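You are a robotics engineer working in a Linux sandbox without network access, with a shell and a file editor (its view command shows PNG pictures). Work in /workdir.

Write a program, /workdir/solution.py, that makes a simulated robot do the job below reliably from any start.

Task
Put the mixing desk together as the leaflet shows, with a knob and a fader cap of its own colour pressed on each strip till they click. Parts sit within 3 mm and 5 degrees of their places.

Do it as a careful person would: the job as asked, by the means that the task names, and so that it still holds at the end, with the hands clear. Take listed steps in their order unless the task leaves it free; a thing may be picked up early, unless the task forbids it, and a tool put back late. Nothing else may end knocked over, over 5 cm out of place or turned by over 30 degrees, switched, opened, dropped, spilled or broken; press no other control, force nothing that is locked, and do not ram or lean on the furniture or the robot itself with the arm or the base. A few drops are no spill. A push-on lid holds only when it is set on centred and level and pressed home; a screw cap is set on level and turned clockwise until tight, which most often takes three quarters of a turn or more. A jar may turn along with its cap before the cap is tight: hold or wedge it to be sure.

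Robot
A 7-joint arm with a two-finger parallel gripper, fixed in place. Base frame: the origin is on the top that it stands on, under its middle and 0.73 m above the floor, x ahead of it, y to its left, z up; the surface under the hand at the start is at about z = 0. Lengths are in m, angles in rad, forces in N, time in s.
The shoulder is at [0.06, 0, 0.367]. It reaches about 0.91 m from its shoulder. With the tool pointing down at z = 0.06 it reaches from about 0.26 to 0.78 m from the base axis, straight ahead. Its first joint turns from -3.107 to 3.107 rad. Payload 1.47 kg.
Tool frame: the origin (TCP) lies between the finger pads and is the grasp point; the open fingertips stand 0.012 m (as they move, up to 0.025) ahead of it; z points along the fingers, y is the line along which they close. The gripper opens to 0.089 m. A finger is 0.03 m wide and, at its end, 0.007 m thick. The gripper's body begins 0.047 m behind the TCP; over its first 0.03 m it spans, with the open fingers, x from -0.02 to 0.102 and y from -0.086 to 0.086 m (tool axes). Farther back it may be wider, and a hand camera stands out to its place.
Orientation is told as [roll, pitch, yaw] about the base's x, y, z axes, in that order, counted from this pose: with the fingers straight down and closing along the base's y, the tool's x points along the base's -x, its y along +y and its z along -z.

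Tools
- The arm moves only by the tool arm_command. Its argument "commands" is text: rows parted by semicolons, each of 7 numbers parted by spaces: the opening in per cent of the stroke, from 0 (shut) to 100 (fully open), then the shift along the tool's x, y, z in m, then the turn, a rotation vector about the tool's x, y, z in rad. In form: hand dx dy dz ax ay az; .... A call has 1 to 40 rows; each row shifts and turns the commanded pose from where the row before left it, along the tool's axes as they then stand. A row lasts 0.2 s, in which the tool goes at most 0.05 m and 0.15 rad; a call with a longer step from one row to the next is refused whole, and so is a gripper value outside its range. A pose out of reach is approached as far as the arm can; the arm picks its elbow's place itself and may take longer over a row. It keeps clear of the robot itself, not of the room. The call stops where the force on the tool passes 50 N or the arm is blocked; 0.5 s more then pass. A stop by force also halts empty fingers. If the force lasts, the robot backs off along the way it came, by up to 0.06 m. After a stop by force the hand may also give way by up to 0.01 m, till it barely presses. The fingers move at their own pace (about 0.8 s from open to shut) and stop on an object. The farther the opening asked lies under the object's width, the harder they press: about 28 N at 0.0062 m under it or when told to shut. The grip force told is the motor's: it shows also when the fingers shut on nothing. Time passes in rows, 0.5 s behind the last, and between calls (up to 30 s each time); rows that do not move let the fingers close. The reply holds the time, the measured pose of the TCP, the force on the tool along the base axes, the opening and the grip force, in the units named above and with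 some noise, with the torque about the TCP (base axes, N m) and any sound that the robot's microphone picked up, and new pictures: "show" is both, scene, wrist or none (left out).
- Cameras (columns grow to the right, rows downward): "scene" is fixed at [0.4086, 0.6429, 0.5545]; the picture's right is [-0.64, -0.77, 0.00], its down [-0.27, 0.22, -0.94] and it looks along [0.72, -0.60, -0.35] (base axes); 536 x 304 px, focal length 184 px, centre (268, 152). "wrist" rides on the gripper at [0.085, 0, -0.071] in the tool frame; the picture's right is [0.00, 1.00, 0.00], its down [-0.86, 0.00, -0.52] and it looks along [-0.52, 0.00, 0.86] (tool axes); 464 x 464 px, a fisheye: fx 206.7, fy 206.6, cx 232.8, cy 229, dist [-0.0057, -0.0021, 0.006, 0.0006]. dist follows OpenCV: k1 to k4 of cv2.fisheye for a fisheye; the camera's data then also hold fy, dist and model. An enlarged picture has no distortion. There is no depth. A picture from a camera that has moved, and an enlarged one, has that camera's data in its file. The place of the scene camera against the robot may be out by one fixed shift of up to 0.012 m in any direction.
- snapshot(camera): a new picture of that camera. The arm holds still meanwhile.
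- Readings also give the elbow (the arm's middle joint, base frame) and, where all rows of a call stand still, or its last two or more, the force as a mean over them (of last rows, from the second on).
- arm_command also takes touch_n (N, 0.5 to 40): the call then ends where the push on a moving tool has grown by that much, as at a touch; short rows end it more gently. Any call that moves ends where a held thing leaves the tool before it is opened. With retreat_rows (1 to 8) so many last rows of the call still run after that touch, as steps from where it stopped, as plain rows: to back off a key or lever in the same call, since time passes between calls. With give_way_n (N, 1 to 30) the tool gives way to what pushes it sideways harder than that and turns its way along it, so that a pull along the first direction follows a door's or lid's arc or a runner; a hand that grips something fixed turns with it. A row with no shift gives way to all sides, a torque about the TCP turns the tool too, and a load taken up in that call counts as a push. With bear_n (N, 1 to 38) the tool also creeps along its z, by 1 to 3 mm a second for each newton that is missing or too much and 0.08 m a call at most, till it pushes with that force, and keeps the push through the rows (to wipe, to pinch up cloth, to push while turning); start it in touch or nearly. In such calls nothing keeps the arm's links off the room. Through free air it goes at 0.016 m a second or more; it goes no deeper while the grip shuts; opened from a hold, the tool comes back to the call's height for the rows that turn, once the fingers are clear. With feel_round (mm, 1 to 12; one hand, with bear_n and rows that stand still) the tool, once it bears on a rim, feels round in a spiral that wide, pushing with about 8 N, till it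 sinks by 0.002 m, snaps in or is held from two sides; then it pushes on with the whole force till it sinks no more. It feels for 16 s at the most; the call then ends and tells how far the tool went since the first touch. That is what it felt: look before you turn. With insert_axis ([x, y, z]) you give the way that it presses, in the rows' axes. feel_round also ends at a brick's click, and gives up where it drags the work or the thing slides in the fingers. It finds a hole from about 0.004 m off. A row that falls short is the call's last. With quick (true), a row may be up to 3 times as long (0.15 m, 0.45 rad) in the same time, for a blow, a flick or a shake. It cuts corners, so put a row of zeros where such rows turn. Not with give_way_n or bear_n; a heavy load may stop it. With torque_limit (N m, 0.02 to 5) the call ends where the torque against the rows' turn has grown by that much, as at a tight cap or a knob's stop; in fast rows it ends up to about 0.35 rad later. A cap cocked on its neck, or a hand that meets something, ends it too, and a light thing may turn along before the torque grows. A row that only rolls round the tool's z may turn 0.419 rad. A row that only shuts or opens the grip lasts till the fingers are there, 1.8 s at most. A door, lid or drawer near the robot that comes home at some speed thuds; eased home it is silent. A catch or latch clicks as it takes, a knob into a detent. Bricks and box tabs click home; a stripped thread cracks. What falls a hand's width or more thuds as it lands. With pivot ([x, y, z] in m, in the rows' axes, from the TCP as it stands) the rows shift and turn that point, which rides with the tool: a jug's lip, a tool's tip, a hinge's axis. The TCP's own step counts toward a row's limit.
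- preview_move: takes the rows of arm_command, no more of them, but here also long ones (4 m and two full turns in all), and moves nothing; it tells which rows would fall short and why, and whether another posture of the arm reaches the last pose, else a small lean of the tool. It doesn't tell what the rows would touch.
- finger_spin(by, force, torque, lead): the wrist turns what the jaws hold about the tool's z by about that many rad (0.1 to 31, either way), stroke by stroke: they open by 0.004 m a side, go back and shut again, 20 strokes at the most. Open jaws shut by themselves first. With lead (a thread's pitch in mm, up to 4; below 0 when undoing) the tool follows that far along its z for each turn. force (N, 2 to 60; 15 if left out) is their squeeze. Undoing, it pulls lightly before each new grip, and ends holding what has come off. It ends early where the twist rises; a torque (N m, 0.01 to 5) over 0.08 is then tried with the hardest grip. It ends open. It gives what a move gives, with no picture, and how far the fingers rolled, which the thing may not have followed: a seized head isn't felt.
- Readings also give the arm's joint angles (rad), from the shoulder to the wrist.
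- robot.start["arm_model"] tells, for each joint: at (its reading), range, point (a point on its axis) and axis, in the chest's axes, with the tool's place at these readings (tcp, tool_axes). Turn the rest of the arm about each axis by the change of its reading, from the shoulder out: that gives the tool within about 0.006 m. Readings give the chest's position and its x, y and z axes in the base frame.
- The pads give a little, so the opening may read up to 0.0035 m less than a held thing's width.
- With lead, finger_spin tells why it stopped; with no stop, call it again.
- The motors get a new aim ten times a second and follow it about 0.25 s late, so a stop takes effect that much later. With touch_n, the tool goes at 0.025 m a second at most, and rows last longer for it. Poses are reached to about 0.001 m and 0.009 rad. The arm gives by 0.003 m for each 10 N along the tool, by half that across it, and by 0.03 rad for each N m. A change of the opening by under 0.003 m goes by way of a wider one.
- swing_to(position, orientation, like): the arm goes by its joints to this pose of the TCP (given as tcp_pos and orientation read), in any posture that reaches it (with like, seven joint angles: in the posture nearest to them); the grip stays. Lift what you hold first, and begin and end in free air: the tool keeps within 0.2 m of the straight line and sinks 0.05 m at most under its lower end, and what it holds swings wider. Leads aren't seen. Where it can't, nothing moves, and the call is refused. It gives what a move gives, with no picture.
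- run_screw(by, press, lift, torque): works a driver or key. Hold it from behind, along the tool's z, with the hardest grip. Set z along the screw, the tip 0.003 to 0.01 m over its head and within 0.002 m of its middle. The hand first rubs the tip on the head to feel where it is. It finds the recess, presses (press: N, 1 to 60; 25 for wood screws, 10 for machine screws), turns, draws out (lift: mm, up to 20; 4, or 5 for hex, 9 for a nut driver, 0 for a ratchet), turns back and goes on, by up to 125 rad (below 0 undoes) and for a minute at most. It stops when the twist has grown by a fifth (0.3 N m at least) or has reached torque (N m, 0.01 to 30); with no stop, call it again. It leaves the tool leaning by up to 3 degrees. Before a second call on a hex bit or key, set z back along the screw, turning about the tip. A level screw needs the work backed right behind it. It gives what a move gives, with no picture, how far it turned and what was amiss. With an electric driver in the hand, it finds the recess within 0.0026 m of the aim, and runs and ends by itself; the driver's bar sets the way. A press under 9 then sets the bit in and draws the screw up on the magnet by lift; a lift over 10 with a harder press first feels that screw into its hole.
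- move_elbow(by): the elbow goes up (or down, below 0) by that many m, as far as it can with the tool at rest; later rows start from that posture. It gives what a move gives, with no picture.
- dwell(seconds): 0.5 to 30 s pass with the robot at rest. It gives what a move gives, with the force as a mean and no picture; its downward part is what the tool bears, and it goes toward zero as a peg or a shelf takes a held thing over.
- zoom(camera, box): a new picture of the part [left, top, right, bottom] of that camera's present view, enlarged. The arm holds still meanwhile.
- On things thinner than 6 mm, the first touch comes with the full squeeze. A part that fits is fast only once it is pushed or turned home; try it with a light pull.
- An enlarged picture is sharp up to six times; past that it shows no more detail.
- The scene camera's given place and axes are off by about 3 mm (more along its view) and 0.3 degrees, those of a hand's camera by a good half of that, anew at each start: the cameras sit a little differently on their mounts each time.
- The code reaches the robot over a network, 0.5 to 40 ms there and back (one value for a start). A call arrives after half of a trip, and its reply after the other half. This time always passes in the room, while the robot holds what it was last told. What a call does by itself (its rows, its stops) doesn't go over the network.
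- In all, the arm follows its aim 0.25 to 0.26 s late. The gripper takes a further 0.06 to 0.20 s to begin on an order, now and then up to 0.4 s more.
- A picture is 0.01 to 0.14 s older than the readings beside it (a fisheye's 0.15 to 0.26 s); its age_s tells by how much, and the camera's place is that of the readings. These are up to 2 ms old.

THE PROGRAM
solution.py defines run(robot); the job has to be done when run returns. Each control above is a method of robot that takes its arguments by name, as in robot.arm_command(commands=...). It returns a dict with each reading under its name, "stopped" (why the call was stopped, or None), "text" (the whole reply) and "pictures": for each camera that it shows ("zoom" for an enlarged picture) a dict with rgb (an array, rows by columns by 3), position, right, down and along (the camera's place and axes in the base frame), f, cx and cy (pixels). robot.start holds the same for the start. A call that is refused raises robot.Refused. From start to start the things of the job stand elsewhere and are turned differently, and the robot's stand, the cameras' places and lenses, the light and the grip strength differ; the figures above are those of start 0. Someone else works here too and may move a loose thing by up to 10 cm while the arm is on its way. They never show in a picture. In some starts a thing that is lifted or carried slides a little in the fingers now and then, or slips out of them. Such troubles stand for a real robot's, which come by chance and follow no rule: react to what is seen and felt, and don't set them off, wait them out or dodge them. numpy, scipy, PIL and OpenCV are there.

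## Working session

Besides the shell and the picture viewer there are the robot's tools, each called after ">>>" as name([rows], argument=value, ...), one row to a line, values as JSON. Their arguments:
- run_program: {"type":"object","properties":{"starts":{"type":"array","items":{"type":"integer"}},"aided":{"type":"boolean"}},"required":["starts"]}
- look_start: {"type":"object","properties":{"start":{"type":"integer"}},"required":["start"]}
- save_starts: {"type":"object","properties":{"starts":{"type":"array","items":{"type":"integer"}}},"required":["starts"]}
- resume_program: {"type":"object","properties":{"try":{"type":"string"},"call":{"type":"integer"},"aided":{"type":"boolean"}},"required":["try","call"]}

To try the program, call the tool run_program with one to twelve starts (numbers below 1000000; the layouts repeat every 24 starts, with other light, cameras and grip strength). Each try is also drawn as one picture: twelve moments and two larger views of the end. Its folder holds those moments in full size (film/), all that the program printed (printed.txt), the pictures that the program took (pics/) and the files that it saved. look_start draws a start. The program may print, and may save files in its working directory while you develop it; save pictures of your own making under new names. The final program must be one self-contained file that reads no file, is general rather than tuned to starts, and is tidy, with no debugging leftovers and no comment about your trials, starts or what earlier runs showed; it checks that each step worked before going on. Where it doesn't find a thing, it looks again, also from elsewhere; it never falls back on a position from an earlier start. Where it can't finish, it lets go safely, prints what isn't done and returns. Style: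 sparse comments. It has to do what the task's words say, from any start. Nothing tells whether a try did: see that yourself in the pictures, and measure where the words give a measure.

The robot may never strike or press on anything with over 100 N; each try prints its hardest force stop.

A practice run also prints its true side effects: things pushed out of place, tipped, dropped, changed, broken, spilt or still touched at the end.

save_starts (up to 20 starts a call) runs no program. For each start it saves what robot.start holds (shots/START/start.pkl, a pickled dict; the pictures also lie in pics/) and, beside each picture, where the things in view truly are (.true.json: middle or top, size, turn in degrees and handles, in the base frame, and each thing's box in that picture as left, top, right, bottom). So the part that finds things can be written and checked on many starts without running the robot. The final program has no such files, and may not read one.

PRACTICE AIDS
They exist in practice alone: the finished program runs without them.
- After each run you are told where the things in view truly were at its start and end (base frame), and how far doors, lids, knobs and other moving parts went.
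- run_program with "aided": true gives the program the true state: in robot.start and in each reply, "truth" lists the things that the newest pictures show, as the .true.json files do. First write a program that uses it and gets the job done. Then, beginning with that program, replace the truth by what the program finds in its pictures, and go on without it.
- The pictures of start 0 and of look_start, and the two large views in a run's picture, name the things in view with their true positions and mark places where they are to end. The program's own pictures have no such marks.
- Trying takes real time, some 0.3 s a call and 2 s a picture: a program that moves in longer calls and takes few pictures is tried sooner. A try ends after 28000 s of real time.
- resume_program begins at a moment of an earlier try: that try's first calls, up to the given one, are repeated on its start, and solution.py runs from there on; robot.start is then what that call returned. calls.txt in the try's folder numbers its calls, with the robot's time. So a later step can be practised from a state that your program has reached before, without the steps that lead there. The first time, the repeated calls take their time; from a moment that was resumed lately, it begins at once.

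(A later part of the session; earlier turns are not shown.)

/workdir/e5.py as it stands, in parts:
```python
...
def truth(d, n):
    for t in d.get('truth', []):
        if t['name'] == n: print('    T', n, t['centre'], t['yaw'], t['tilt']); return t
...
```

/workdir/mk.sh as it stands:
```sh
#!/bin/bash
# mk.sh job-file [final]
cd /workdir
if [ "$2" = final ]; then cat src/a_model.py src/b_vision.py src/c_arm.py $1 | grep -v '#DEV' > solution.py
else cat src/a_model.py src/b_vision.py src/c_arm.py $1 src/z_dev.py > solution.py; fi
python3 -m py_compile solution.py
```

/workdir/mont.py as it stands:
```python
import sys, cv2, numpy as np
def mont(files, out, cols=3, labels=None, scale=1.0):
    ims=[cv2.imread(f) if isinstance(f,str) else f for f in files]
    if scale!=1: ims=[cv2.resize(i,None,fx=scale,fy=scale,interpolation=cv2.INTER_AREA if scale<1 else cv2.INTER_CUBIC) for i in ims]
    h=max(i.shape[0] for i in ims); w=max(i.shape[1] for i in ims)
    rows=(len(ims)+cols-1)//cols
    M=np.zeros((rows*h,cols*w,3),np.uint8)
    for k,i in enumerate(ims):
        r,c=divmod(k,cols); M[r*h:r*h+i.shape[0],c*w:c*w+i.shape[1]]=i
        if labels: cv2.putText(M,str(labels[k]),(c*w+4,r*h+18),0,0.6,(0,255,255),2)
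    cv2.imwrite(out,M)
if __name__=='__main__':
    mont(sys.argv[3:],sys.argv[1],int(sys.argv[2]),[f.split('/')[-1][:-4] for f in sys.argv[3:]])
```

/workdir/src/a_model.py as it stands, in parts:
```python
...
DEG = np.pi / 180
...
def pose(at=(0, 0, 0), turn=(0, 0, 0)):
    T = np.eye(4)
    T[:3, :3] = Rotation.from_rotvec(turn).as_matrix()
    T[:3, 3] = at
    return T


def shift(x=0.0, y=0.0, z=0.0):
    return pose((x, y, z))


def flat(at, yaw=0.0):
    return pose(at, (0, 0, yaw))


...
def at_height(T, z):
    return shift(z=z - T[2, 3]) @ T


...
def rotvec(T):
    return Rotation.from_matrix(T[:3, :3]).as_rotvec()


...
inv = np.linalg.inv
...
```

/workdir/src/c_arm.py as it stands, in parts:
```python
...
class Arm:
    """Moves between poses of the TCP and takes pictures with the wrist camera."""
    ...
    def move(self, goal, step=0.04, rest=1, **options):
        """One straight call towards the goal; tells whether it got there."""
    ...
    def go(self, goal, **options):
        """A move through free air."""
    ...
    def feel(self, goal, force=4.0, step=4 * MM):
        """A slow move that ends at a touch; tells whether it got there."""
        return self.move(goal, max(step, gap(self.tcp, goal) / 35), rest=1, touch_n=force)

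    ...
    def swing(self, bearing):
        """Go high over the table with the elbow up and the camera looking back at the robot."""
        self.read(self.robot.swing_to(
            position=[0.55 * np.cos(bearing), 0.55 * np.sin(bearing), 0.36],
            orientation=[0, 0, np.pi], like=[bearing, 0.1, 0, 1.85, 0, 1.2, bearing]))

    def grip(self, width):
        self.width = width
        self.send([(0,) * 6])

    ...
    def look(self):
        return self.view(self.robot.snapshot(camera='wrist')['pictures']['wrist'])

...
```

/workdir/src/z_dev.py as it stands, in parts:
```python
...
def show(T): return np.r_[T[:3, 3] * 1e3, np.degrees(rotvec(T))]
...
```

```bash
cd /workdir; cat off.py; cat src/x3.py; ls shots/7 shots/7/pics runs | head -80; ls runs | tail -20
```

```text
import pickle, time, sys, glob, os
exec(open('/workdir/src/a_model.py').read()+open('/workdir/src/b_vision.py').read())
from mont import mont
np.set_printoptions(precision=2,suppress=True,linewidth=200)
def tcp_of(d):
    T=np.eye(4); T[:3,:3]=Rotation.from_euler('xyz',d['orientation']).as_matrix()@np.diag([-1.,1,-1]); T[:3,3]=d['tcp_pos']; return T
def D(run,n): return pickle.load(open(f'/workdir/runs/{run}/r{n:03d}.pkl','rb'))
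def raw(run,n):
    p=D(run,n)['pictures']; return (p.get('wrist') or p['zoom'])['rgb'][:,:,::-1].copy()
def V(run,n,mount=np.zeros(6),g=np.ones(3)):
    d=D(run,n); p=d['pictures']; return View(p.get('wrist') or p['zoom'],tcp_of(d),d['opening'],mount,np.array(g))
def show(T): return None if T is None else np.r_[T[:3,3]*1e3,np.degrees(rotvec(T))]
def pic(v,k=1): return cv2.resize(np.clip(v.rgb[:,:,::-1]*(90/v.light.mean()),0,255).astype(np.uint8),None,fx=k,fy=k,interpolation=cv2.INTER_CUBIC)
def draw(v,part,T,outline=False,covers=(),k=1,im=None):
    im=pic(v,k) if im is None else im
    e=find_edges(v,part,T,0.5e-3,outline,covers); r=misfit(v,e,T)
    for u,ok in zip(v.project(apply(T,e.points)),e.valid&(abs(r)<1.5)): cv2.circle(im,tuple(((u+.5)*k-.5).round().astype(int)),1,(255,255,0) if ok else (255,0,255),-1)
    return im

def run(robot):
    arm = Arm(robot)
    arm.go(at_height(arm.tcp, 0.36)); arm.swing(-0.3); arm.look()
    t = REC.truth['mixing desk leaflet']; print(t)
    a = np.radians(t['yaw']); L = -np.array([np.cos(a), np.sin(a), 0]); f = np.cross((0, 0, 1), L)
    hinge = np.array(t['centre']) - 0.162 * f - (0, 0, 0.026)
    up = np.cos(63 * DEG) * f + (0, 0, np.sin(63 * DEG))
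    tool = np.eye(4); tool[:3, 0] = L; tool[:3, 2] = -up; tool[:3, 1] = np.cross(-up, L); tool[:3, 3] = hinge + (0.193 - 0.012) * up
    arm.width = 0.05
    arm.go(tool @ shift(z=-0.09)); arm.look()
    arm.feel(tool, 4); print(arm.stopped); arm.look()
    r = robot.dwell(seconds=1); print(r['ft_force'], r['ft_torque'])
    arm.grip(0); print('opening', arm.opening)
    arm.move(shift(z=0.08) @ tool, step=0.015); arm.look()
    r = robot.dwell(seconds=1); print(r['ft_force'], r['ft_torque'], REC.truth['mixing desk leaflet'])
    arm.move(shift(y=0.09, z=0.08) @ tool, step=0.015)
    arm.feel(shift(y=0.09, z=-0.02) @ tool, 2); arm.grip(0.05)
    arm.go(arm.tcp @ shift(z=-0.09)); arm.look(); robot.snapshot(camera='scene')
runs:
002_start1
004_start0
005_start20
006_start20
007_start20
008_start20
009_start20
011_start1
011_start10
011_start11
011_start12
011_start16
011_start19
011_start2
011_start3
011_start5
011_start6
011_start7
011_start9
012_start1
013_start2
013_start3
013_start4
013_start5
013_start6
013_start9
014_start9
015_start1
015_start3
016_start1
017_start13
017_start14
017_start15
017_start2
017_start20
017_start22
017_start23
017_start24
017_start25
017_start29
017_start6
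017_start9
018_start14
018_start23
018_start34
018_start35
018_start36
018_start37
018_start38
018_start40
018_start42
018_start44
019_start1
020_start5
021_start7

shots/7:
pics
start.pkl

shots/7/pics:
000_scene.json
000_scene.png
000_scene.true.json
000_wrist.json
000_wrist.png
000_wrist.true.json
017_start22
017_start23
017_start24
017_start25
017_start29
017_start6
017_start9
018_start14
018_start23
018_start34
018_start35
018_start36
018_start37
018_start38
018_start40
018_start42
018_start44
019_start1
020_start5
021_start7
```

>>> look_start(start=7)

```text
time: 0.0
tcp_pos: [0.4015, -0.2303, 0.3502]
orientation: [0.0, 0.0, 0.0]
ft_force: [-0.7, 0.3, 0.5]
ft_torque: [0.03, 0.03, -0.01]
opening: 0.0883
gripper_force: 0.1
joint angles: [-0.719, -0.208, 0.117, 2.194, 0.026, 1.155, 2.525]
elbow: [0.0565, 0.0118, 0.6633]
chest position: [0.0, -0.0001, 0.3671]
chest axes: [[1.0, 0.0, 0.0], [0.0, 1.0, 0.0], [0.0, 0.0, 1.0]]
pictures: runs/022_start7/pics/000_scene.png, runs/022_start7/pics/000_wrist.png
```

>>> look_start(start=8)

```text
time: 0.0
tcp_pos: [0.4364, 0.2684, 0.2593]
orientation: [0.0, 0.0, 0.0]
ft_force: [0.7, -0.1, -0.4]
ft_torque: [-0.03, 0.01, -0.01]
opening: 0.089
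gripper_force: 0.0
joint angles: [0.407, 0.058, 0.216, 2.18, -0.016, 0.906, -2.51]
elbow: [0.1184, 0.0379, 0.6571]
chest position: [0.0001, 0.0, 0.367]
chest axes: [[1.0, 0.0, 0.0], [0.0, 1.0, 0.0], [0.0, 0.0, 1.0]]
pictures: runs/023_start8/pics/000_scene.png, runs/023_start8/pics/000_wrist.png
```

```bash
cd /workdir; cat mont.py; python3 -c "
import cv2, numpy as np
a=[cv2.imread(f'runs/{r}/pics/000_{c}.png') for r in ('022_start7','023_start8') for c in ('scene','wrist')]
print([x.shape for x in a])
H=max(x.shape[0] for x in a)
rows=[np.hstack([cv2.copyMakeBorder(x,0,H-x.shape[0],0,0,cv2.BORDER_CONSTANT) for x in a[i:i+2]]) for i in (0,2)]
W=max(r.shape[1] for r in rows)
cv2.imwrite('v/a.png',np.vstack([cv2.copyMakeBorder(r,0,0,0,W-r.shape[1],cv2.BORDER_CONSTANT) for r in rows]))
"; cat shots/7/pics/000_scene.json; cat shots/8/pics/000_scene.json; python3 -c "
import json
for s in (7,8):
    for t in json.load(open(f'/workdir/shots/{s}/pics/000_scene.true.json')): print(s,t)
" | cut -c1-260
```

```text
import sys, cv2, numpy as np
def mont(files, out, cols=3, labels=None, scale=1.0):
    ims=[cv2.imread(f) if isinstance(f,str) else f for f in files]
    if scale!=1: ims=[cv2.resize(i,None,fx=scale,fy=scale,interpolation=cv2.INTER_AREA if scale<1 else cv2.INTER_CUBIC) for i in ims]
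    h=max(i.shape[0] for i in ims); w=max(i.shape[1] for i in ims)
    rows=(len(ims)+cols-1)//cols
    M=np.zeros((rows*h,cols*w,3),np.uint8)
    for k,i in enumerate(ims):
        r,c=divmod(k,cols); M[r*h:r*h+i.shape[0],c*w:c*w+i.shape[1]]=i
        if labels: cv2.putText(M,str(labels[k]),(c*w+4,r*h+18),0,0.6,(0,255,255),2)
    cv2.imwrite(out,M)
if __name__=='__main__':
    mont(sys.argv[3:],sys.argv[1],int(sys.argv[2]),[f.split('/')[-1][:-4] for f in sys.argv[3:]])
[(304, 536, 3), (464, 464, 3), (304, 536, 3), (464, 464, 3)]
{"position": [0.3986, -0.4972, 0.707], "right": [0.8997, 0.4366, 0.0], "down": [0.4224, -0.8704, -0.2528], "along": [-0.1104, 0.2274, -0.9675], "f": 230.4, "cx": 268.0, "cy": 152.0, "age_s": 0.067}{"position": [0.4087, -0.497, 0.7109], "right": [0.3196, -0.9476, 0.0], "down": [-0.6144, -0.2072, -0.7613], "along": [0.7214, 0.2433, -0.6484], "f": 163.0, "cx": 268.0, "cy": 152.0, "age_s": 0.045}7 time_s
7 things
8 time_s
8 things
```

View /workdir/v/a.png

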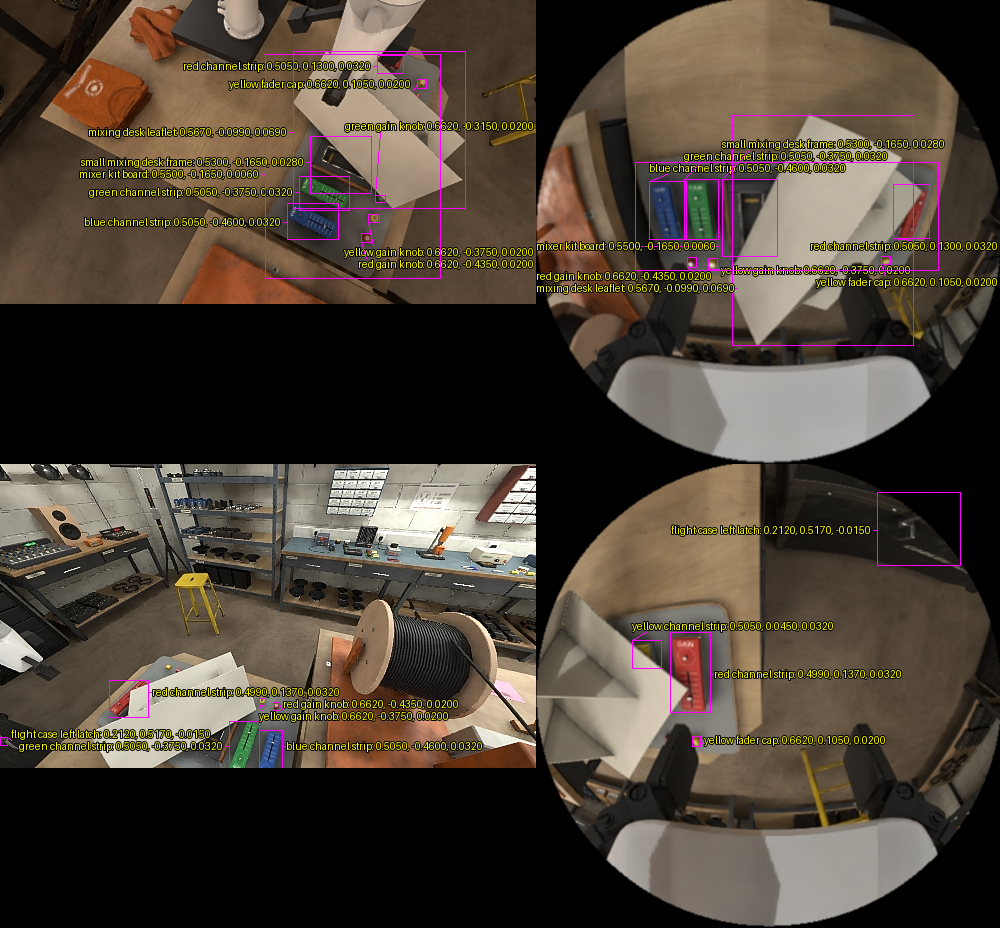

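```bash
cd /workdir; ls runs/021_start7 runs/021_start7/pics runs/021_start7/film; cat runs/021_start7/log.txt | cut -c1-220; cat runs/021_start7/printed.txt; python3 mont.py v/a.png 3 runs/021_start7/pics/*wrist.png
```

```text
runs/021_start7:
calls.txt
film
film.png
log.txt
pics
printed.txt
r000.pkl
r003.pkl
r005.pkl
r007.pkl
r011.pkl
r017.pkl
r018.pkl
solution.py

runs/021_start7/film:
00_0s.png
01_7s.png
02_7s.png
03_12s.png
04_12s.png
05_17s.png
06_17s.png
07_26s.png
08_26s.png
09_28s.png
10_28s.png
11_28s.png

runs/021_start7/pics:
000_scene.json
000_scene.png
000_wrist.json
000_wrist.png
003_wrist.json
003_wrist.png
006_wrist.json
006_wrist.png
009_wrist.json
009_wrist.png
014_wrist.json
014_wrist.png
021_wrist.json
021_wrist.png
022_scene.json
022_scene.png
   #1 arm_command [ 401.4 -229.9  359.9] [0. 0. 0.] F [0.3, 1.3, 0.2] T [0.0, -0.01, 0.03] op 0.0883   
   #2 swing_to [ 525.8 -162.1  360.3] [ -0.11  -0.11 180.02] F [-0.8, -0.2, -0.3] T [0.02, -0.04, -0.05] op 0.0883 {'position': [np.float64(0.5254350690190833), np.float64(-0.16253611366373677), 0.36], 'orientation': [0,
   #3 snapshot {'camera': 'wrist'}
   #4 arm_command [ 551.8 -134.2  283.4] [ 27.04   0.29 156.02] F [0.1, 0.3, 0.0] T [-0.03, 0.02, 0.0] op 0.05   
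   #5 snapshot {'camera': 'wrist'}
   #6 arm_command [ 534.4 -173.2  204.6] [ 26.99  -0.29 156.02] F [0.2, 0.1, -0.1] T [-0.04, 0.02, -0.01] op 0.05 {'touch_n': 4}  
   #7 snapshot {'camera': 'wrist'}
   #8 dwell [ 534.4 -173.1  204.5] [ 26.99  -0.29 156.02] F [1.0, 0.0, 0.4] T [-0.02, 0.01, 0.0] op 0.05 {'seconds': 1}  
   #9 arm_command [ 534.3 -173.   204.2] [ 26.99  -0.29 156.02] F [1.0, 1.1, -0.5] T [-0.02, -0.04, -0.04] op 0.0026   
   #10 arm_command [ 535.  -171.2  286. ] [ 27.22   0.29 156.07] F [0.1, -0.8, -3.1] T [-0.08, 0.06, 0.0] op 0.0026   
   #11 snapshot {'camera': 'wrist'}
   #12 dwell [ 534.9 -171.4  285.8] [ 27.22   0.23 156.02] F [-0.2, -0.4, -2.1] T [-0.07, 0.05, -0.01] op 0.0026 {'seconds': 1}  
   #13 arm_command [533.8 -82.4 283.2] [ 26.99  -0.23 156.13] F [0.4, 0.1, -2.8] T [-0.07, 0.01, -0.01] op 0.0026   
   #14 arm_command [534.1 -81.3 207.3] [ 26.87  -0.29 156.07] F [0.2, -0.6, -1.4] T [0.02, 0.1, -0.02] op 0.0026 {'touch_n': 2} stopped in row 21: the force on the tool changed by as much as was asked; the commanded pose
   #15 arm_command [534.6 -81.3 207.6] [ 26.81   0.11 156.13] F [0.5, 0.7, -0.5] T [-0.02, -0.01, 0.05] op 0.0495   
   #16 arm_command [551.9 -43.5 288.7] [ 26.81   0.17 156.13] F [-0.4, -0.2, -0.3] T [-0.01, -0.01, -0.01] op 0.0495   
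   #17 snapshot {'camera': 'wrist'}
   #18 snapshot {'camera': 'scene'}
{'name': 'mixing desk leaflet', 'centre': [0.567, -0.099, 0.069], 'size': [0.42, 0.193, 0.265], 'yaw': 156.0, 'tilt': 117, 'foot_top_z': [-0.078, 0.215]}
None
[1.0, 0.0, 0.4] [-0.02, 0.01, 0.0]
opening 0.0026
[-0.2, -0.4, -2.1] [-0.07, 0.05, -0.01] {'name': 'mixing desk leaflet', 'centre': [0.566, -0.101, 0.149], 'size': [0.42, 0.193, 0.265], 'yaw': 156.0, 'tilt': 118, 'foot_top_z': [0.001, 0.298]}
```

View /workdir/v/a.png

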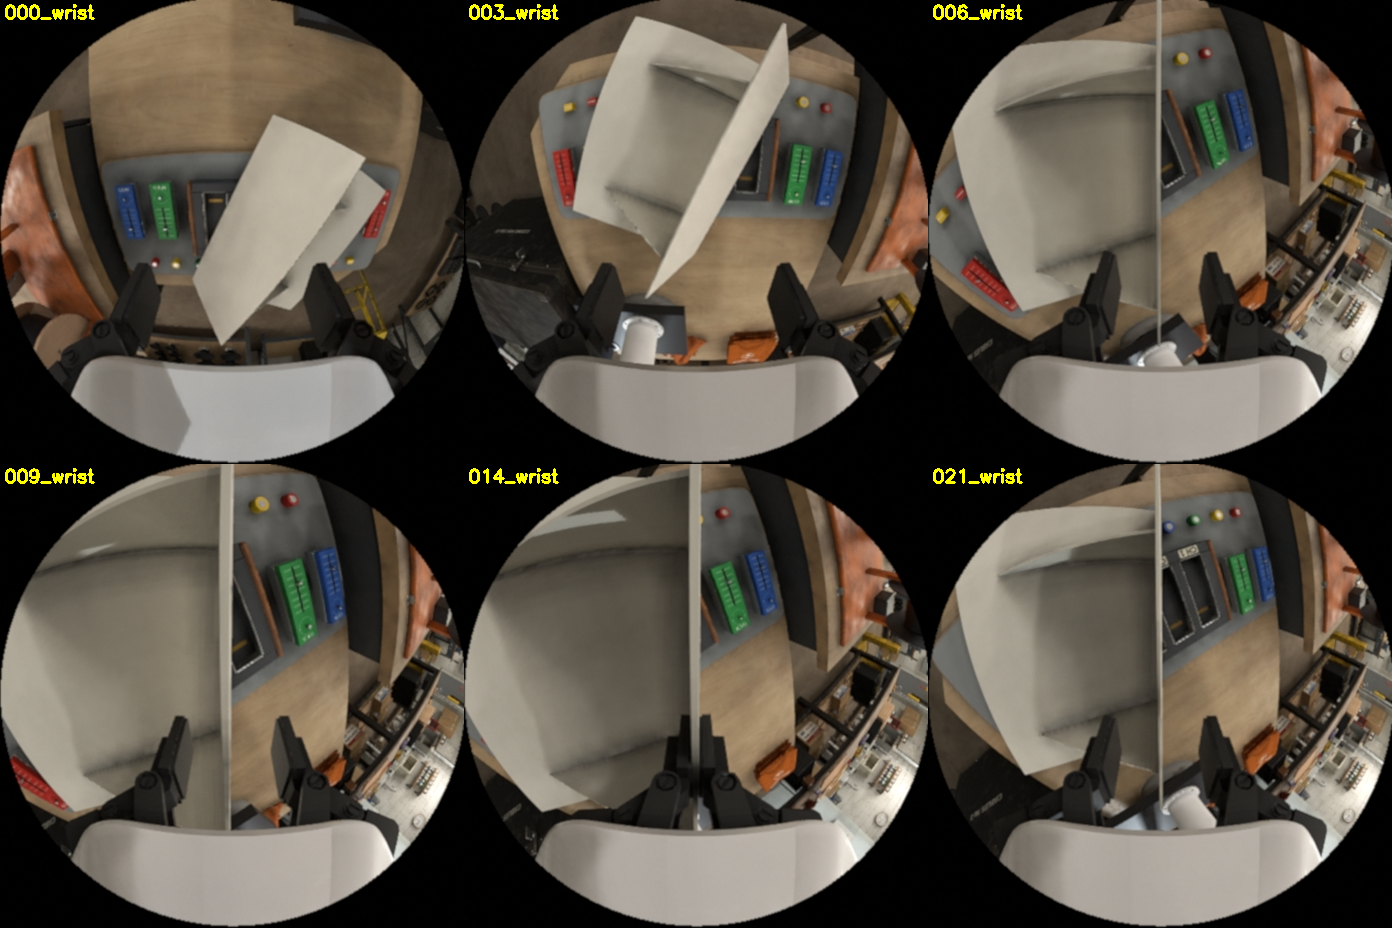

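```bash
cd /workdir; python3 - <<'E'
import pickle, json, numpy as np, glob
np.set_printoptions(precision=3,suppress=True)
d=pickle.load(open('shots/7/start.pkl','rb'))
print(d.keys())
for k,v in d['arm_model'].items(): print(k, np.array(v) if not isinstance(v,str) else v)
for s in list(range(0,24))+[31,32,55,56,79,80]:
    try: th=[t for c in ('scene','wrist') for t in json.load(open(f'shots/{s}/pics/000_{c}.true.json'))['things']]
    except Exception: continue
    l=[t for t in th if 'leaflet' in t['name']]; f=[t for t in th if 'frame' in t['name']]
    cam=json.load(open(f'shots/{s}/pics/000_scene.json'))
    print(s, l and (l[0]['centre'],l[0]['yaw'],l[0]['tilt']), f and f[0]['centre'], cam['position'], cam['along'])
E
grep -l preview runs/*/calls.txt | head
```

```text
dict_keys(['stopped', 'text', 'time', 'tcp_pos', 'orientation', 'ft_force', 'ft_torque', 'opening', 'gripper_force', 'joint angles', 'elbow', 'chest position', 'chest axes', 'pictures', 'arm_model'])
at [-0.719 -0.208  0.117  2.194  0.026  1.155  2.526]
range [[-3.054  3.054]
 [-2.025  2.059]
 [-3.054  3.054]
 [-0.052  3.159]
 [-3.054  3.054]
 [-1.658  3.107]
 [-3.054  3.054]]
point [[ 0.06   0.     0.   ]
 [ 0.06   0.     0.   ]
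 [ 0.014  0.04   0.287]
 [ 0.057  0.011  0.297]
 [ 0.339 -0.186  0.23 ]
 [ 0.339 -0.186  0.23 ]
 [ 0.401 -0.23   0.133]]
axis [[ 0.     0.     1.   ]
 [ 0.659  0.752  0.   ]
 [-0.156  0.136  0.978]
 [ 0.569  0.822 -0.024]
 [ 0.747 -0.528 -0.404]
 [ 0.577  0.816  0.   ]
 [ 0.    -0.    -1.   ]]
slides [False False False False False False False]
tcp [ 0.401 -0.23  -0.017]
tool_axes [[-1.  0. -0.]
 [ 0.  1. -0.]
 [ 0. -0. -1.]]
0 ([0.26, -0.278, 0.133], 87.0, 0) [0.53, -0.165, 0.028] [0.4086, 0.6429, 0.5545] [0.7218, -0.5993, -0.3462]
1 [] [0.53, -0.165, 0.028] [0.049, 0.4927, 0.7092] [-0.0853, -0.6057, -0.7911]
2 ([0.325, -0.118, 0.14], 88.0, 4) [0.53, -0.165, 0.028] [0.228, -0.4962, 0.5506] [0.6667, 0.3143, -0.6758]
3 ([0.272, -0.286, 0.133], 99.0, 0) [0.58, -0.215, 0.028] [0.4026, -0.6466, 0.7074] [0.2198, 0.2874, -0.9322]
4 ([0.285, -0.273, 0.133], 98.0, 0) [0.58, -0.215, 0.028] [0.2218, -0.6405, 0.5514] [0.1513, 0.7873, -0.5977]
5 ([0.243, -0.252, 0.133], 91.0, 0) [0.53, -0.165, 0.028] [0.0543, -0.6439, 0.7092] [0.3563, 0.5043, -0.7866]
6 ([0.19, 0.383, 0.133], 97.0, 0) [0.48, 0.285, 0.028] [0.4021, 0.4967, 0.7073] [0.1755, -0.2742, -0.9455]
7 ([0.567, -0.099, 0.069], 156.0, 117) [0.53, -0.165, 0.028] [0.3986, -0.4972, 0.707] [-0.1104, 0.2274, -0.9675]
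8 [] [] [0.4087, -0.497, 0.7109] [0.7214, 0.2433, -0.6484]
9 ([0.281, -0.105, 0.133], 92.0, 0) [0.53, -0.165, 0.028] [0.3989, -0.494, 0.5483] [-0.0889, 0.5015, -0.8606]
10 [] [] [0.0583, -0.4952, 0.5514] [0.6915, 0.3984, -0.6026]
11 ([0.284, -0.276, 0.133], 100.0, 0) [] [0.4039, -0.6452, 0.7083] [0.3233, 0.4001, -0.8575]
12 ([0.309, -0.175, 0.133], 82.0, 0) [0.58, -0.215, 0.028] [0.3943, 0.492, 0.5517] [-0.4764, -0.6603, -0.5806]
13 ([0.233, -0.252, 0.133], 89.0, 0) [0.53, -0.165, 0.028] [0.2185, -0.6452, 0.7077] [-0.1255, 0.3996, -0.908]
14 ([0.238, -0.246, 0.133], 84.0, 0) [0.53, -0.165, 0.028] [0.4024, 0.4903, 0.5519] [0.1995, -0.8029, -0.5617]
15 ([0.275, -0.285, 0.133], 93.0, 0) [0.53, -0.165, 0.028] [0.0543, 0.4925, 0.7103] [0.3557, -0.6271, -0.693]
16 [] [0.53, -0.165, 0.028] [0.2194, -0.6419, 0.7098] [-0.0491, 0.6744, -0.7367]
18 ([0.291, -0.231, 0.133], 99.0, 0) [0.58, -0.215, 0.028] [0.3961, -0.6469, 0.7077] [-0.3279, 0.2569, -0.9091]
19 ([0.279, -0.3, 0.133], 79.0, 0) [0.58, -0.215, 0.028] [0.4021, -0.6449, 0.708] [0.1757, 0.4249, -0.888]
20 ([0.263, -0.271, 0.133], 92.0, 0) [0.53, -0.165, 0.028] [0.0481, -0.6417, 0.7102] [-0.1564, 0.6971, -0.6997]
21 ([0.281, -0.271, 0.133], 80.0, 0) [0.58, -0.215, 0.028] [0.0503, 0.6386, 0.7148] [0.0247, -0.9467, -0.3211]
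22 ([0.236, -0.268, 0.133], 96.0, 0) [0.53, -0.165, 0.028] [0.0573, 0.4928, 0.7124] [0.6062, -0.6033, -0.5182]
23 ([0.24, -0.279, 0.133], 87.0, 0) [0.53, -0.165, 0.028] [0.2158, 0.6441, 0.7091] [-0.35, -0.4968, -0.7941]
31 ([0.567, -0.099, 0.069], 156.0, 117) [0.53, -0.165, 0.028] [0.3979, -0.4963, 0.7074] [-0.1749, 0.3149, -0.9329]
32 [] [] [0.3978, -0.495, 0.7079] [-0.1796, 0.4129, -0.8929]
55 ([0.567, -0.099, 0.069], 156.0, 117) [0.53, -0.165, 0.028] [0.0488, 0.4905, 0.7114] [-0.106, -0.7919, -0.6014]
56 ([0.57, -0.11, 0.07], 137.0, 119) [0.53, -0.165, 0.028] [0.4019, -0.4955, 0.7077] [0.162, 0.3751, -0.9127]
79 ([0.567, -0.099, 0.069], 156.0, 117) [0.53, -0.165, 0.028] [0.4074, -0.4975, 0.7096] [0.6219, 0.2088, -0.7547]
80 ([0.57, -0.11, 0.07], 137.0, 119) [0.53, -0.165, 0.028] [0.3986, -0.4985, 0.7068] [-0.1126, 0.1303, -0.985]
```

```bash
cd /workdir; cat > src/x4.py <<'E'

def run(robot):
    arm = Arm(robot)
    arm.go(at_height(arm.tcp, 0.36))
    for b in (-0.3, 0.0, -0.6):
        arm.swing(b); arm.look()
    arm.swing(-0.3)
    t = REC.truth['mixing desk leaflet']; print(t)
    a = np.radians(t['yaw']); L = -np.array([np.cos(a), np.sin(a), 0]); f = np.cross((0, 0, 1), L)
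    hinge = np.array(t['centre']) - 0.162 * f - (0, 0, 0.026)
    def tipped(T, deg): return T @ pose(turn=(0, deg * DEG, 0))
    lying = tipped(flat(hinge, np.arctan2(f[1], f[0])), 117)
    grips = [shift(-0.181) @ pose(turn=(0, np.pi / 2, 0)) @ pose(turn=(0, 0, s * np.pi / 2)) for s in (1, -1)]
    spot = flat((0.36, -0.27, 0), 0)
    def preview(poses):
        rows, at = [], arm.tcp
        for T in poses:
            d = inv(at) @ T; rows.append(' '.join(f'{v:.4f}' for v in (50, *d[:3, 3], *rotvec(d)))); at = T
        try:
            r = robot.preview_move(commands='; '.join(rows)); print({k: v for k, v in r.items()})
        except robot.Refused as e: print('refused', e)
    for g in grips:
        print('grip x axis', (lying @ g)[:3, 0])
        preview([lying @ g @ shift(z=-0.09), lying @ g, shift(z=0.11) @ lying @ g, at_height(tipped(spot, 90), 0.15) @ g, tipped(spot, 38) @ g, tipped(spot, 38) @ g @ shift(z=-0.05)])
    g = max(grips, key=lambda g: (lying @ g)[0, 0])
    arm.width = 0.05
    tool = lying @ g
    arm.go(tool @ shift(z=-0.09)); arm.look()
    arm.feel(tool, 4); arm.grip(0)
    arm.move(shift(z=0.11) @ tool, step=0.015); arm.look()
    up = at_height(tipped(flat(hinge), 117), 0.15) @ g
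    up[:3, 3] = arm.tcp[:3, 3]
    arm.go(up, step=0.02); arm.look()
    arm.go(at_height(tipped(spot, 75), 0.12) @ g, step=0.02); arm.look()
    arm.go(at_height(tipped(spot, 38), 0.03) @ g, step=0.02); arm.look()
    r = robot.dwell(seconds=1); print(r['ft_force'], r['ft_torque'], r['joint angles'], REC.truth['mixing desk leaflet'])
    arm.feel(tipped(spot, 38) @ g, 3); arm.look(); robot.snapshot(camera='scene')
    r = robot.dwell(seconds=1); print(r['ft_force'], r['ft_torque'], r['joint angles'], REC.truth['mixing desk leaflet'])
    arm.grip(0.03)
    for th in (30, 22, 15, 10):
        goal = arm.tcp.copy(); goal[:3, 3] = (tipped(spot, th) @ shift(-0.19, 0, 0.012))[:3, 3]
        arm.move(goal, step=0.01); arm.look(); print(th, show(arm.tcp), REC.truth['mixing desk leaflet'], arm.sounds, arm.stopped)
    arm.move(shift(-0.04) @ arm.tcp, step=0.004); arm.look(); print(REC.truth['mixing desk leaflet'], arm.sounds)
    arm.move(shift(-0.03, 0, 0.1) @ arm.tcp); arm.look(); robot.snapshot(camera='scene')
    print(REC.truth['mixing desk leaflet'], arm.sounds)
E
./mk.sh src/x4.py
```

```text
(no output)
```

>>> run_program(starts=[7], aided=true)

```text
start 7: the program ran to its end; ended at 48 s after 41 calls; force stops 0; side effects: none; picture: runs/024_start7/film.png
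truly, at the start (base frame, m): blue channel strip middle [0.505, -0.46, 0.032], turned 90.0 degrees; green channel strip middle [0.505, -0.375, 0.032], turned 90.0 degrees; red channel strip middle [0.505, 0.13, 0.032], turned 90.0 degrees; yellow gain knob middle [0.662, -0.375, 0.02], turned 90.0 degrees; red gain knob middle [0.662, -0.435, 0.02], turned 90.0 degrees; green gain knob middle [0.662, -0.315, 0.02], turned 90.0 degrees; yellow fader cap middle [0.662, 0.105, 0.02], turned 90.0 degrees; mixing desk leaflet middle [0.567, -0.099, 0.069], turned 156.0 degrees; small mixing desk frame middle [0.53, -0.165, 0.028], turned 90.0 degrees; mixer kit board middle [0.55, -0.165, 0.006], turned 90.0 degrees
truly, at the end (base frame, m): blue channel strip middle [0.505, -0.46, 0.032], turned 90.0 degrees; green channel strip middle [0.505, -0.375, 0.032], turned 90.0 degrees; yellow channel strip middle [0.505, 0.045, 0.032], turned 90.0 degrees; red channel strip middle [0.505, 0.13, 0.032], turned 90.0 degrees; yellow gain knob middle [0.662, -0.375, 0.02], turned 90.0 degrees; red gain knob middle [0.662, -0.435, 0.02], turned 90.0 degrees; blue gain knob middle [0.662, -0.255, 0.02], turned 90.0 degrees; green gain knob middle [0.662, -0.315, 0.02], turned 90.0 degrees; yellow fader cap middle [0.662, 0.105, 0.02], turned 90.0 degrees; red fader cap middle [0.662, 0.045, 0.02], turned 90.0 degrees; blue fader cap middle [0.662, -0.015, 0.02], turned 90.0 degrees; green fader cap middle [0.662, -0.075, 0.02], turned 90.0 degrees; mixing desk leaflet middle [0.266, -0.269, 0.133], turned 90.0 degrees; folded orange t-shirt middle [-0.249, -0.398, 0.052], turned -90.0 degrees; folded orange t-shirt middle [-0.253, -0.396, 0.031], turned -89.0 degrees; folded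 orange t-shirt middle [-0.253, -0.402, 0.01], turned -91.0 degrees
 0.029]}, {'name': 'yellow fader cap', 'centre': [0.662, 0.105, 0.02], 'size': [0.022, 0.016, 0.018], 'yaw': 90.0, 'tilt': 0, 'foot_top_z': [0.011, 0.029]}, {'name': 'red fader cap', 'centre': [0.662, 0.045, 0.02], 'size': [0.022, 0.016, 0.018], 'yaw': 90.0, 'tilt': 0, 'foot_top_z': [0.011, 0.029]}, {'name': 'mixing desk leaflet', 'centre': [0.567, -0.099, 0.069], 'size': [0.42, 0.193, 0.265], 'yaw': 156.0, 'tilt': 117, 'foot_top_z': [-0.078, 0.215]}, {'name': 'small mixing desk frame', 'centre': [0.53, -0.165, 0.028], 'size': [0.31, 0.176, 0.034], 'yaw': 90.0, 'tilt': 0, 'foot_top_z': [0.011, 0.045]}, {'name': 'mixer kit board', 'centre': [0.55, -0.165, 0.006], 'size': [0.74, 0.33, 0.011], 'yaw': 90.0, 'tilt': 0, 'foot_top_z': [0.0, 0.011]}], 'pictures': {}}
[-0.1, -0.6, -2.7] [-0.01, 0.38, 0.05] [-0.031, -0.841, -1.773, 2.904, 0.204, 0.281, -0.421] {'name': 'mixing desk leaflet', 'centre': [0.37, -0.273, 0.189], 'size': [0.42, 0.193, 0.265], 'yaw': 90.0, 'tilt': 39, 'foot_top_z': [0.024, 0.354]}
[-0.2, 0.3, -2.1] [-0.14, 0.22, -0.01] [0.091, -0.906, -1.946, 2.883, 0.187, 0.199, -0.506] {'name': 'mixing desk leaflet', 'centre': [0.37, -0.268, 0.162], 'size': [0.42, 0.193, 0.265], 'yaw': 90.0, 'tilt': 38, 'foot_top_z': [-0.002, 0.326]}
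30 [ 201.5  -269.7   104.3   -95.91   95.55  -47.52] {'name': 'mixing desk leaflet', 'centre': [0.342, -0.268, 0.161], 'size': [0.42, 0.193, 0.265], 'yaw': 90.0, 'tilt': 29, 'foot_top_z': [-0.001, 0.324]}                  None
22 [ 187.6  -270.7    84.1   -95.91   95.55  -47.52] {'name': 'mixing desk leaflet', 'centre': [0.32, -0.269, 0.157], 'size': [0.42, 0.193, 0.265], 'yaw': 91.0, 'tilt': 21, 'foot_top_z': [-0.001, 0.316]}                   None
15 [ 180.   -269.8    59.3   -95.91   95.55  -47.52] {'name': 'mixing desk leaflet', 'centre': [0.3, -0.269, 0.15], 'size': [0.42, 0.193, 0.265], 'yaw': 90.0, 'tilt': 13, 'foot_top_z': [-0.001, 0.301]}                    None
10 [ 174.5  -269.7    45.4   -95.95   95.64  -47.39] {'name': 'mixing desk leaflet', 'centre': [0.288, -0.268, 0.145], 'size': [0.42, 0.193, 0.265], 'yaw': 90.0, 'tilt': 8, 'foot_top_z': [0.0, 0.29]}                     None
{'name': 'mixing desk leaflet', 'centre': [0.266, -0.269, 0.133], 'size': [0.42, 0.193, 0.265], 'yaw': 90.0, 'tilt': 0, 'foot_top_z': [0.0, 0.265]}                     
{'name': 'mixing desk leaflet', 'centre': [0.266, -0.269, 0.133], 'size': [0.42, 0.193, 0.265], 'yaw': 90.0, 'tilt': 0, 'foot_top_z': [0.0, 0.265]}
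```

```bash
cd /workdir; cut -c1-900 runs/024_start7/printed.txt | head -6; grep -v snapshot runs/024_start7/log.txt | cut -c1-200; python3 mont.py v/a.png 4 runs/024_start7/pics/*wrist.png; python3 -c "
import cv2; a=cv2.imread('/workdir/v/a.png'); cv2.imwrite('/workdir/v/a.png',cv2.resize(a,None,fx=.75,fy=.75,interpolation=cv2.INTER_AREA))"
```

```text
{'name': 'mixing desk leaflet', 'centre': [0.567, -0.099, 0.069], 'size': [0.42, 0.193, 0.265], 'yaw': 156.0, 'tilt': 117, 'foot_top_z': [-0.078, 0.215]}
grip x axis [-0.91  0.41  0.  ]
{'stopped': None, 'text': 'every row is in reach', 'every row is in reach': '', 'truth': [{'name': 'blue channel strip', 'centre': [0.505, -0.46, 0.032], 'size': [0.044, 0.132, 0.042], 'yaw': 90.0, 'tilt': 0, 'foot_top_z': [0.011, 0.053]}, {'name': 'green channel strip', 'centre': [0.505, -0.375, 0.032], 'size': [0.044, 0.132, 0.042], 'yaw': 90.0, 'tilt': 0, 'foot_top_z': [0.011, 0.053]}, {'name': 'red channel strip', 'centre': [0.505, 0.13, 0.032], 'size': [0.044, 0.132, 0.042], 'yaw': 90.0, 'tilt': 0, 'foot_top_z': [0.011, 0.053]}, {'name': 'yellow gain knob', 'centre': [0.662, -0.375, 0.02], 'size': [0.022, 0.022, 0.018], 'yaw': 90.0, 'tilt': 0, 'foot_top_z': [0.011, 0.029]}, {'name': 'red gain knob', 'centre': [0.662, -0.435, 0.02], 'size': [0.022, 0.022, 0.018], 'yaw': 90.0, 'tilt': 0, 'foot_top_z': [0.011, 0.029]}, {'name': 'green gain knob', 'centre': [0.662, -0.315, 0.02], 'size'
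grip x axis [ 0.91 -0.41  0.  ]
{'stopped': None, 'text': 'every row is in reach', 'every row is in reach': '', 'truth': [{'name': 'blue channel strip', 'centre': [0.505, -0.46, 0.032], 'size': [0.044, 0.132, 0.042], 'yaw': 90.0, 'tilt': 0, 'foot_top_z': [0.011, 0.053]}, {'name': 'green channel strip', 'centre': [0.505, -0.375, 0.032], 'size': [0.044, 0.132, 0.042], 'yaw': 90.0, 'tilt': 0, 'foot_top_z': [0.011, 0.053]}, {'name': 'red channel strip', 'centre': [0.505, 0.13, 0.032], 'size': [0.044, 0.132, 0.042], 'yaw': 90.0, 'tilt': 0, 'foot_top_z': [0.011, 0.053]}, {'name': 'yellow gain knob', 'centre': [0.662, -0.375, 0.02], 'size': [0.022, 0.022, 0.018], 'yaw': 90.0, 'tilt': 0, 'foot_top_z': [0.011, 0.029]}, {'name': 'red gain knob', 'centre': [0.662, -0.435, 0.02], 'size': [0.022, 0.022, 0.018], 'yaw': 90.0, 'tilt': 0, 'foot_top_z': [0.011, 0.029]}, {'name': 'green gain knob', 'centre': [0.662, -0.315, 0.02], 'size'
[-0.1, -0.6, -2.7] [-0.01, 0.38, 0.05] [-0.031, -0.841, -1.773, 2.904, 0.204, 0.281, -0.421] {'name': 'mixing desk leaflet', 'centre': [0.37, -0.273, 0.189], 'size': [0.42, 0.193, 0.265], 'yaw': 90.0, 'tilt': 39, 'foot_top_z': [0.024, 0.354]}
   #1 arm_command [ 401.5 -229.9  360.2] [0. 0. 0.] F [0.3, 1.3, 0.2] T [0.0, -0.01, 0.03] op 0.0883   
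   #2 swing_to [ 525.9 -162.2  360.1] [  -0.17   -0.11 -179.85] F [-0.8, -0.2, -0.3] T [0.02, -0.04, -0.05] op 0.0883 {'position': [np.float64(0.5254350690190833), np.float64(-0.16253611366373677), 0.
   #4 swing_to [549.9  -1.9 360.4] [ -0.17  -0.11 179.91] F [0.0, 0.3, 0.0] T [-0.02, 0.01, 0.0] op 0.0883 {'position': [np.float64(0.55), np.float64(0.0), 0.36], 'orientation': [0, 0, 3.1415926535897
   #6 swing_to [ 455.  -309.6  359.6] [  -0.17   -0.11 -180.02] F [-0.1, 0.2, 0.1] T [0.0, -0.04, 0.02] op 0.0883 {'position': [np.float64(0.4539345882003231), np.float64(-0.3105533603672695), 0.36], 
   #8 swing_to [ 524.9 -163.6  360.4] [ -0.17  -0.11 179.91] F [-0.1, -0.4, 0.4] T [0.0, 0.0, 0.04] op 0.0883 {'position': [np.float64(0.5254350690190833), np.float64(-0.16253611366373677), 0.36], 'or
   #11 arm_command [ 552.6 -133.3  283.1] [ 26.81   0.4  155.96] F [-0.1, -0.4, -0.2] T [0.01, -0.05, 0.02] op 0.0499   
   #13 arm_command [ 532.6 -173.2  204.9] [ 27.22   0.   155.9 ] F [0.4, -0.7, -0.2] T [-0.02, 0.02, -0.04] op 0.0499 {'touch_n': 4}  
   #14 arm_command [ 532.5 -173.1  204.6] [ 27.22   0.11 156.02] F [-0.3, 0.1, 1.0] T [0.0, 0.01, 0.02] op 0.0028   
   #15 arm_command [ 536.1 -170.9  314.5] [ 27.27   0.   156.02] F [-0.2, 0.3, -1.9] T [-0.06, -0.01, -0.01] op 0.0028   
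   #17 arm_command [ 536.4 -171.3  314.6] [27.1  -0.4  90.13] F [0.3, 0.5, -2.0] T [-0.02, 0.06, -0.01] op 0.0028   
   #19 arm_command [ 312.6 -269.4  292.9] [-15.01   0.11  89.78] F [-0.2, -0.3, -3.5] T [0.01, 0.23, -0.02] op 0.0034   
   #21 arm_command [ 216.5 -272.5  144.1] [-51.8    0.    90.01] F [-0.3, -0.2, -2.7] T [-0.02, 0.41, 0.01] op 0.0034   
   #23 dwell [ 216.6 -272.7  144.3] [-51.8    0.    90.01] F [-0.1, -0.6, -2.7] T [-0.01, 0.38, 0.05] op 0.0034 {'seconds': 1}  
   #24 arm_command [ 217.6 -268.8  114.7] [-52.6    0.17  90.13] F [0.9, 0.1, -1.3] T [-0.05, 0.19, 0.04] op 0.0027 {'touch_n': 3} stopped in row 10: the force on the tool changed by as much as was as
   #27 dwell [ 217.6 -268.9  114.7] [-52.6    0.17  90.13] F [-0.2, 0.3, -2.1] T [-0.14, 0.22, -0.01] op 0.0027 {'seconds': 1}  
   #28 arm_command [ 217.6 -268.8  114.6] [-52.6    0.17  90.13] F [0.4, -0.4, -1.2] T [0.0, 0.0, -0.01] op 0.0302   
   #29 arm_command [ 201.5 -269.7  104.3] [-52.71   0.17  90.13] F [0.7, -0.6, 0.9] T [0.0, 0.0, 0.01] op 0.0302   
   #31 arm_command [ 187.6 -270.7   84.1] [-52.71   0.17  90.13] F [0.5, 1.0, -1.2] T [0.03, 0.01, 0.0] op 0.0302   
   #33 arm_command [ 180.  -269.8   59.3] [-52.71   0.17  90.13] F [-0.6, 1.1, -1.4] T [-0.01, 0.03, -0.01] op 0.0302   
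   #35 arm_command [ 174.5 -269.7   45.4] [-52.6    0.11  90.13] F [-0.2, 0.8, -0.3] T [0.01, -0.02, 0.01] op 0.0302   
   #37 arm_command [ 134.5 -269.6   45.6] [-52.6    0.23  90.13] F [0.4, -0.3, 0.2] T [0.0, 0.01, -0.04] op 0.0302   
   #39 arm_command [ 104.6 -268.8  145.5] [-52.48   0.23  90.13] F [0.3, -0.7, -0.1] T [0.04, -0.01, -0.03] op 0.0302   
```

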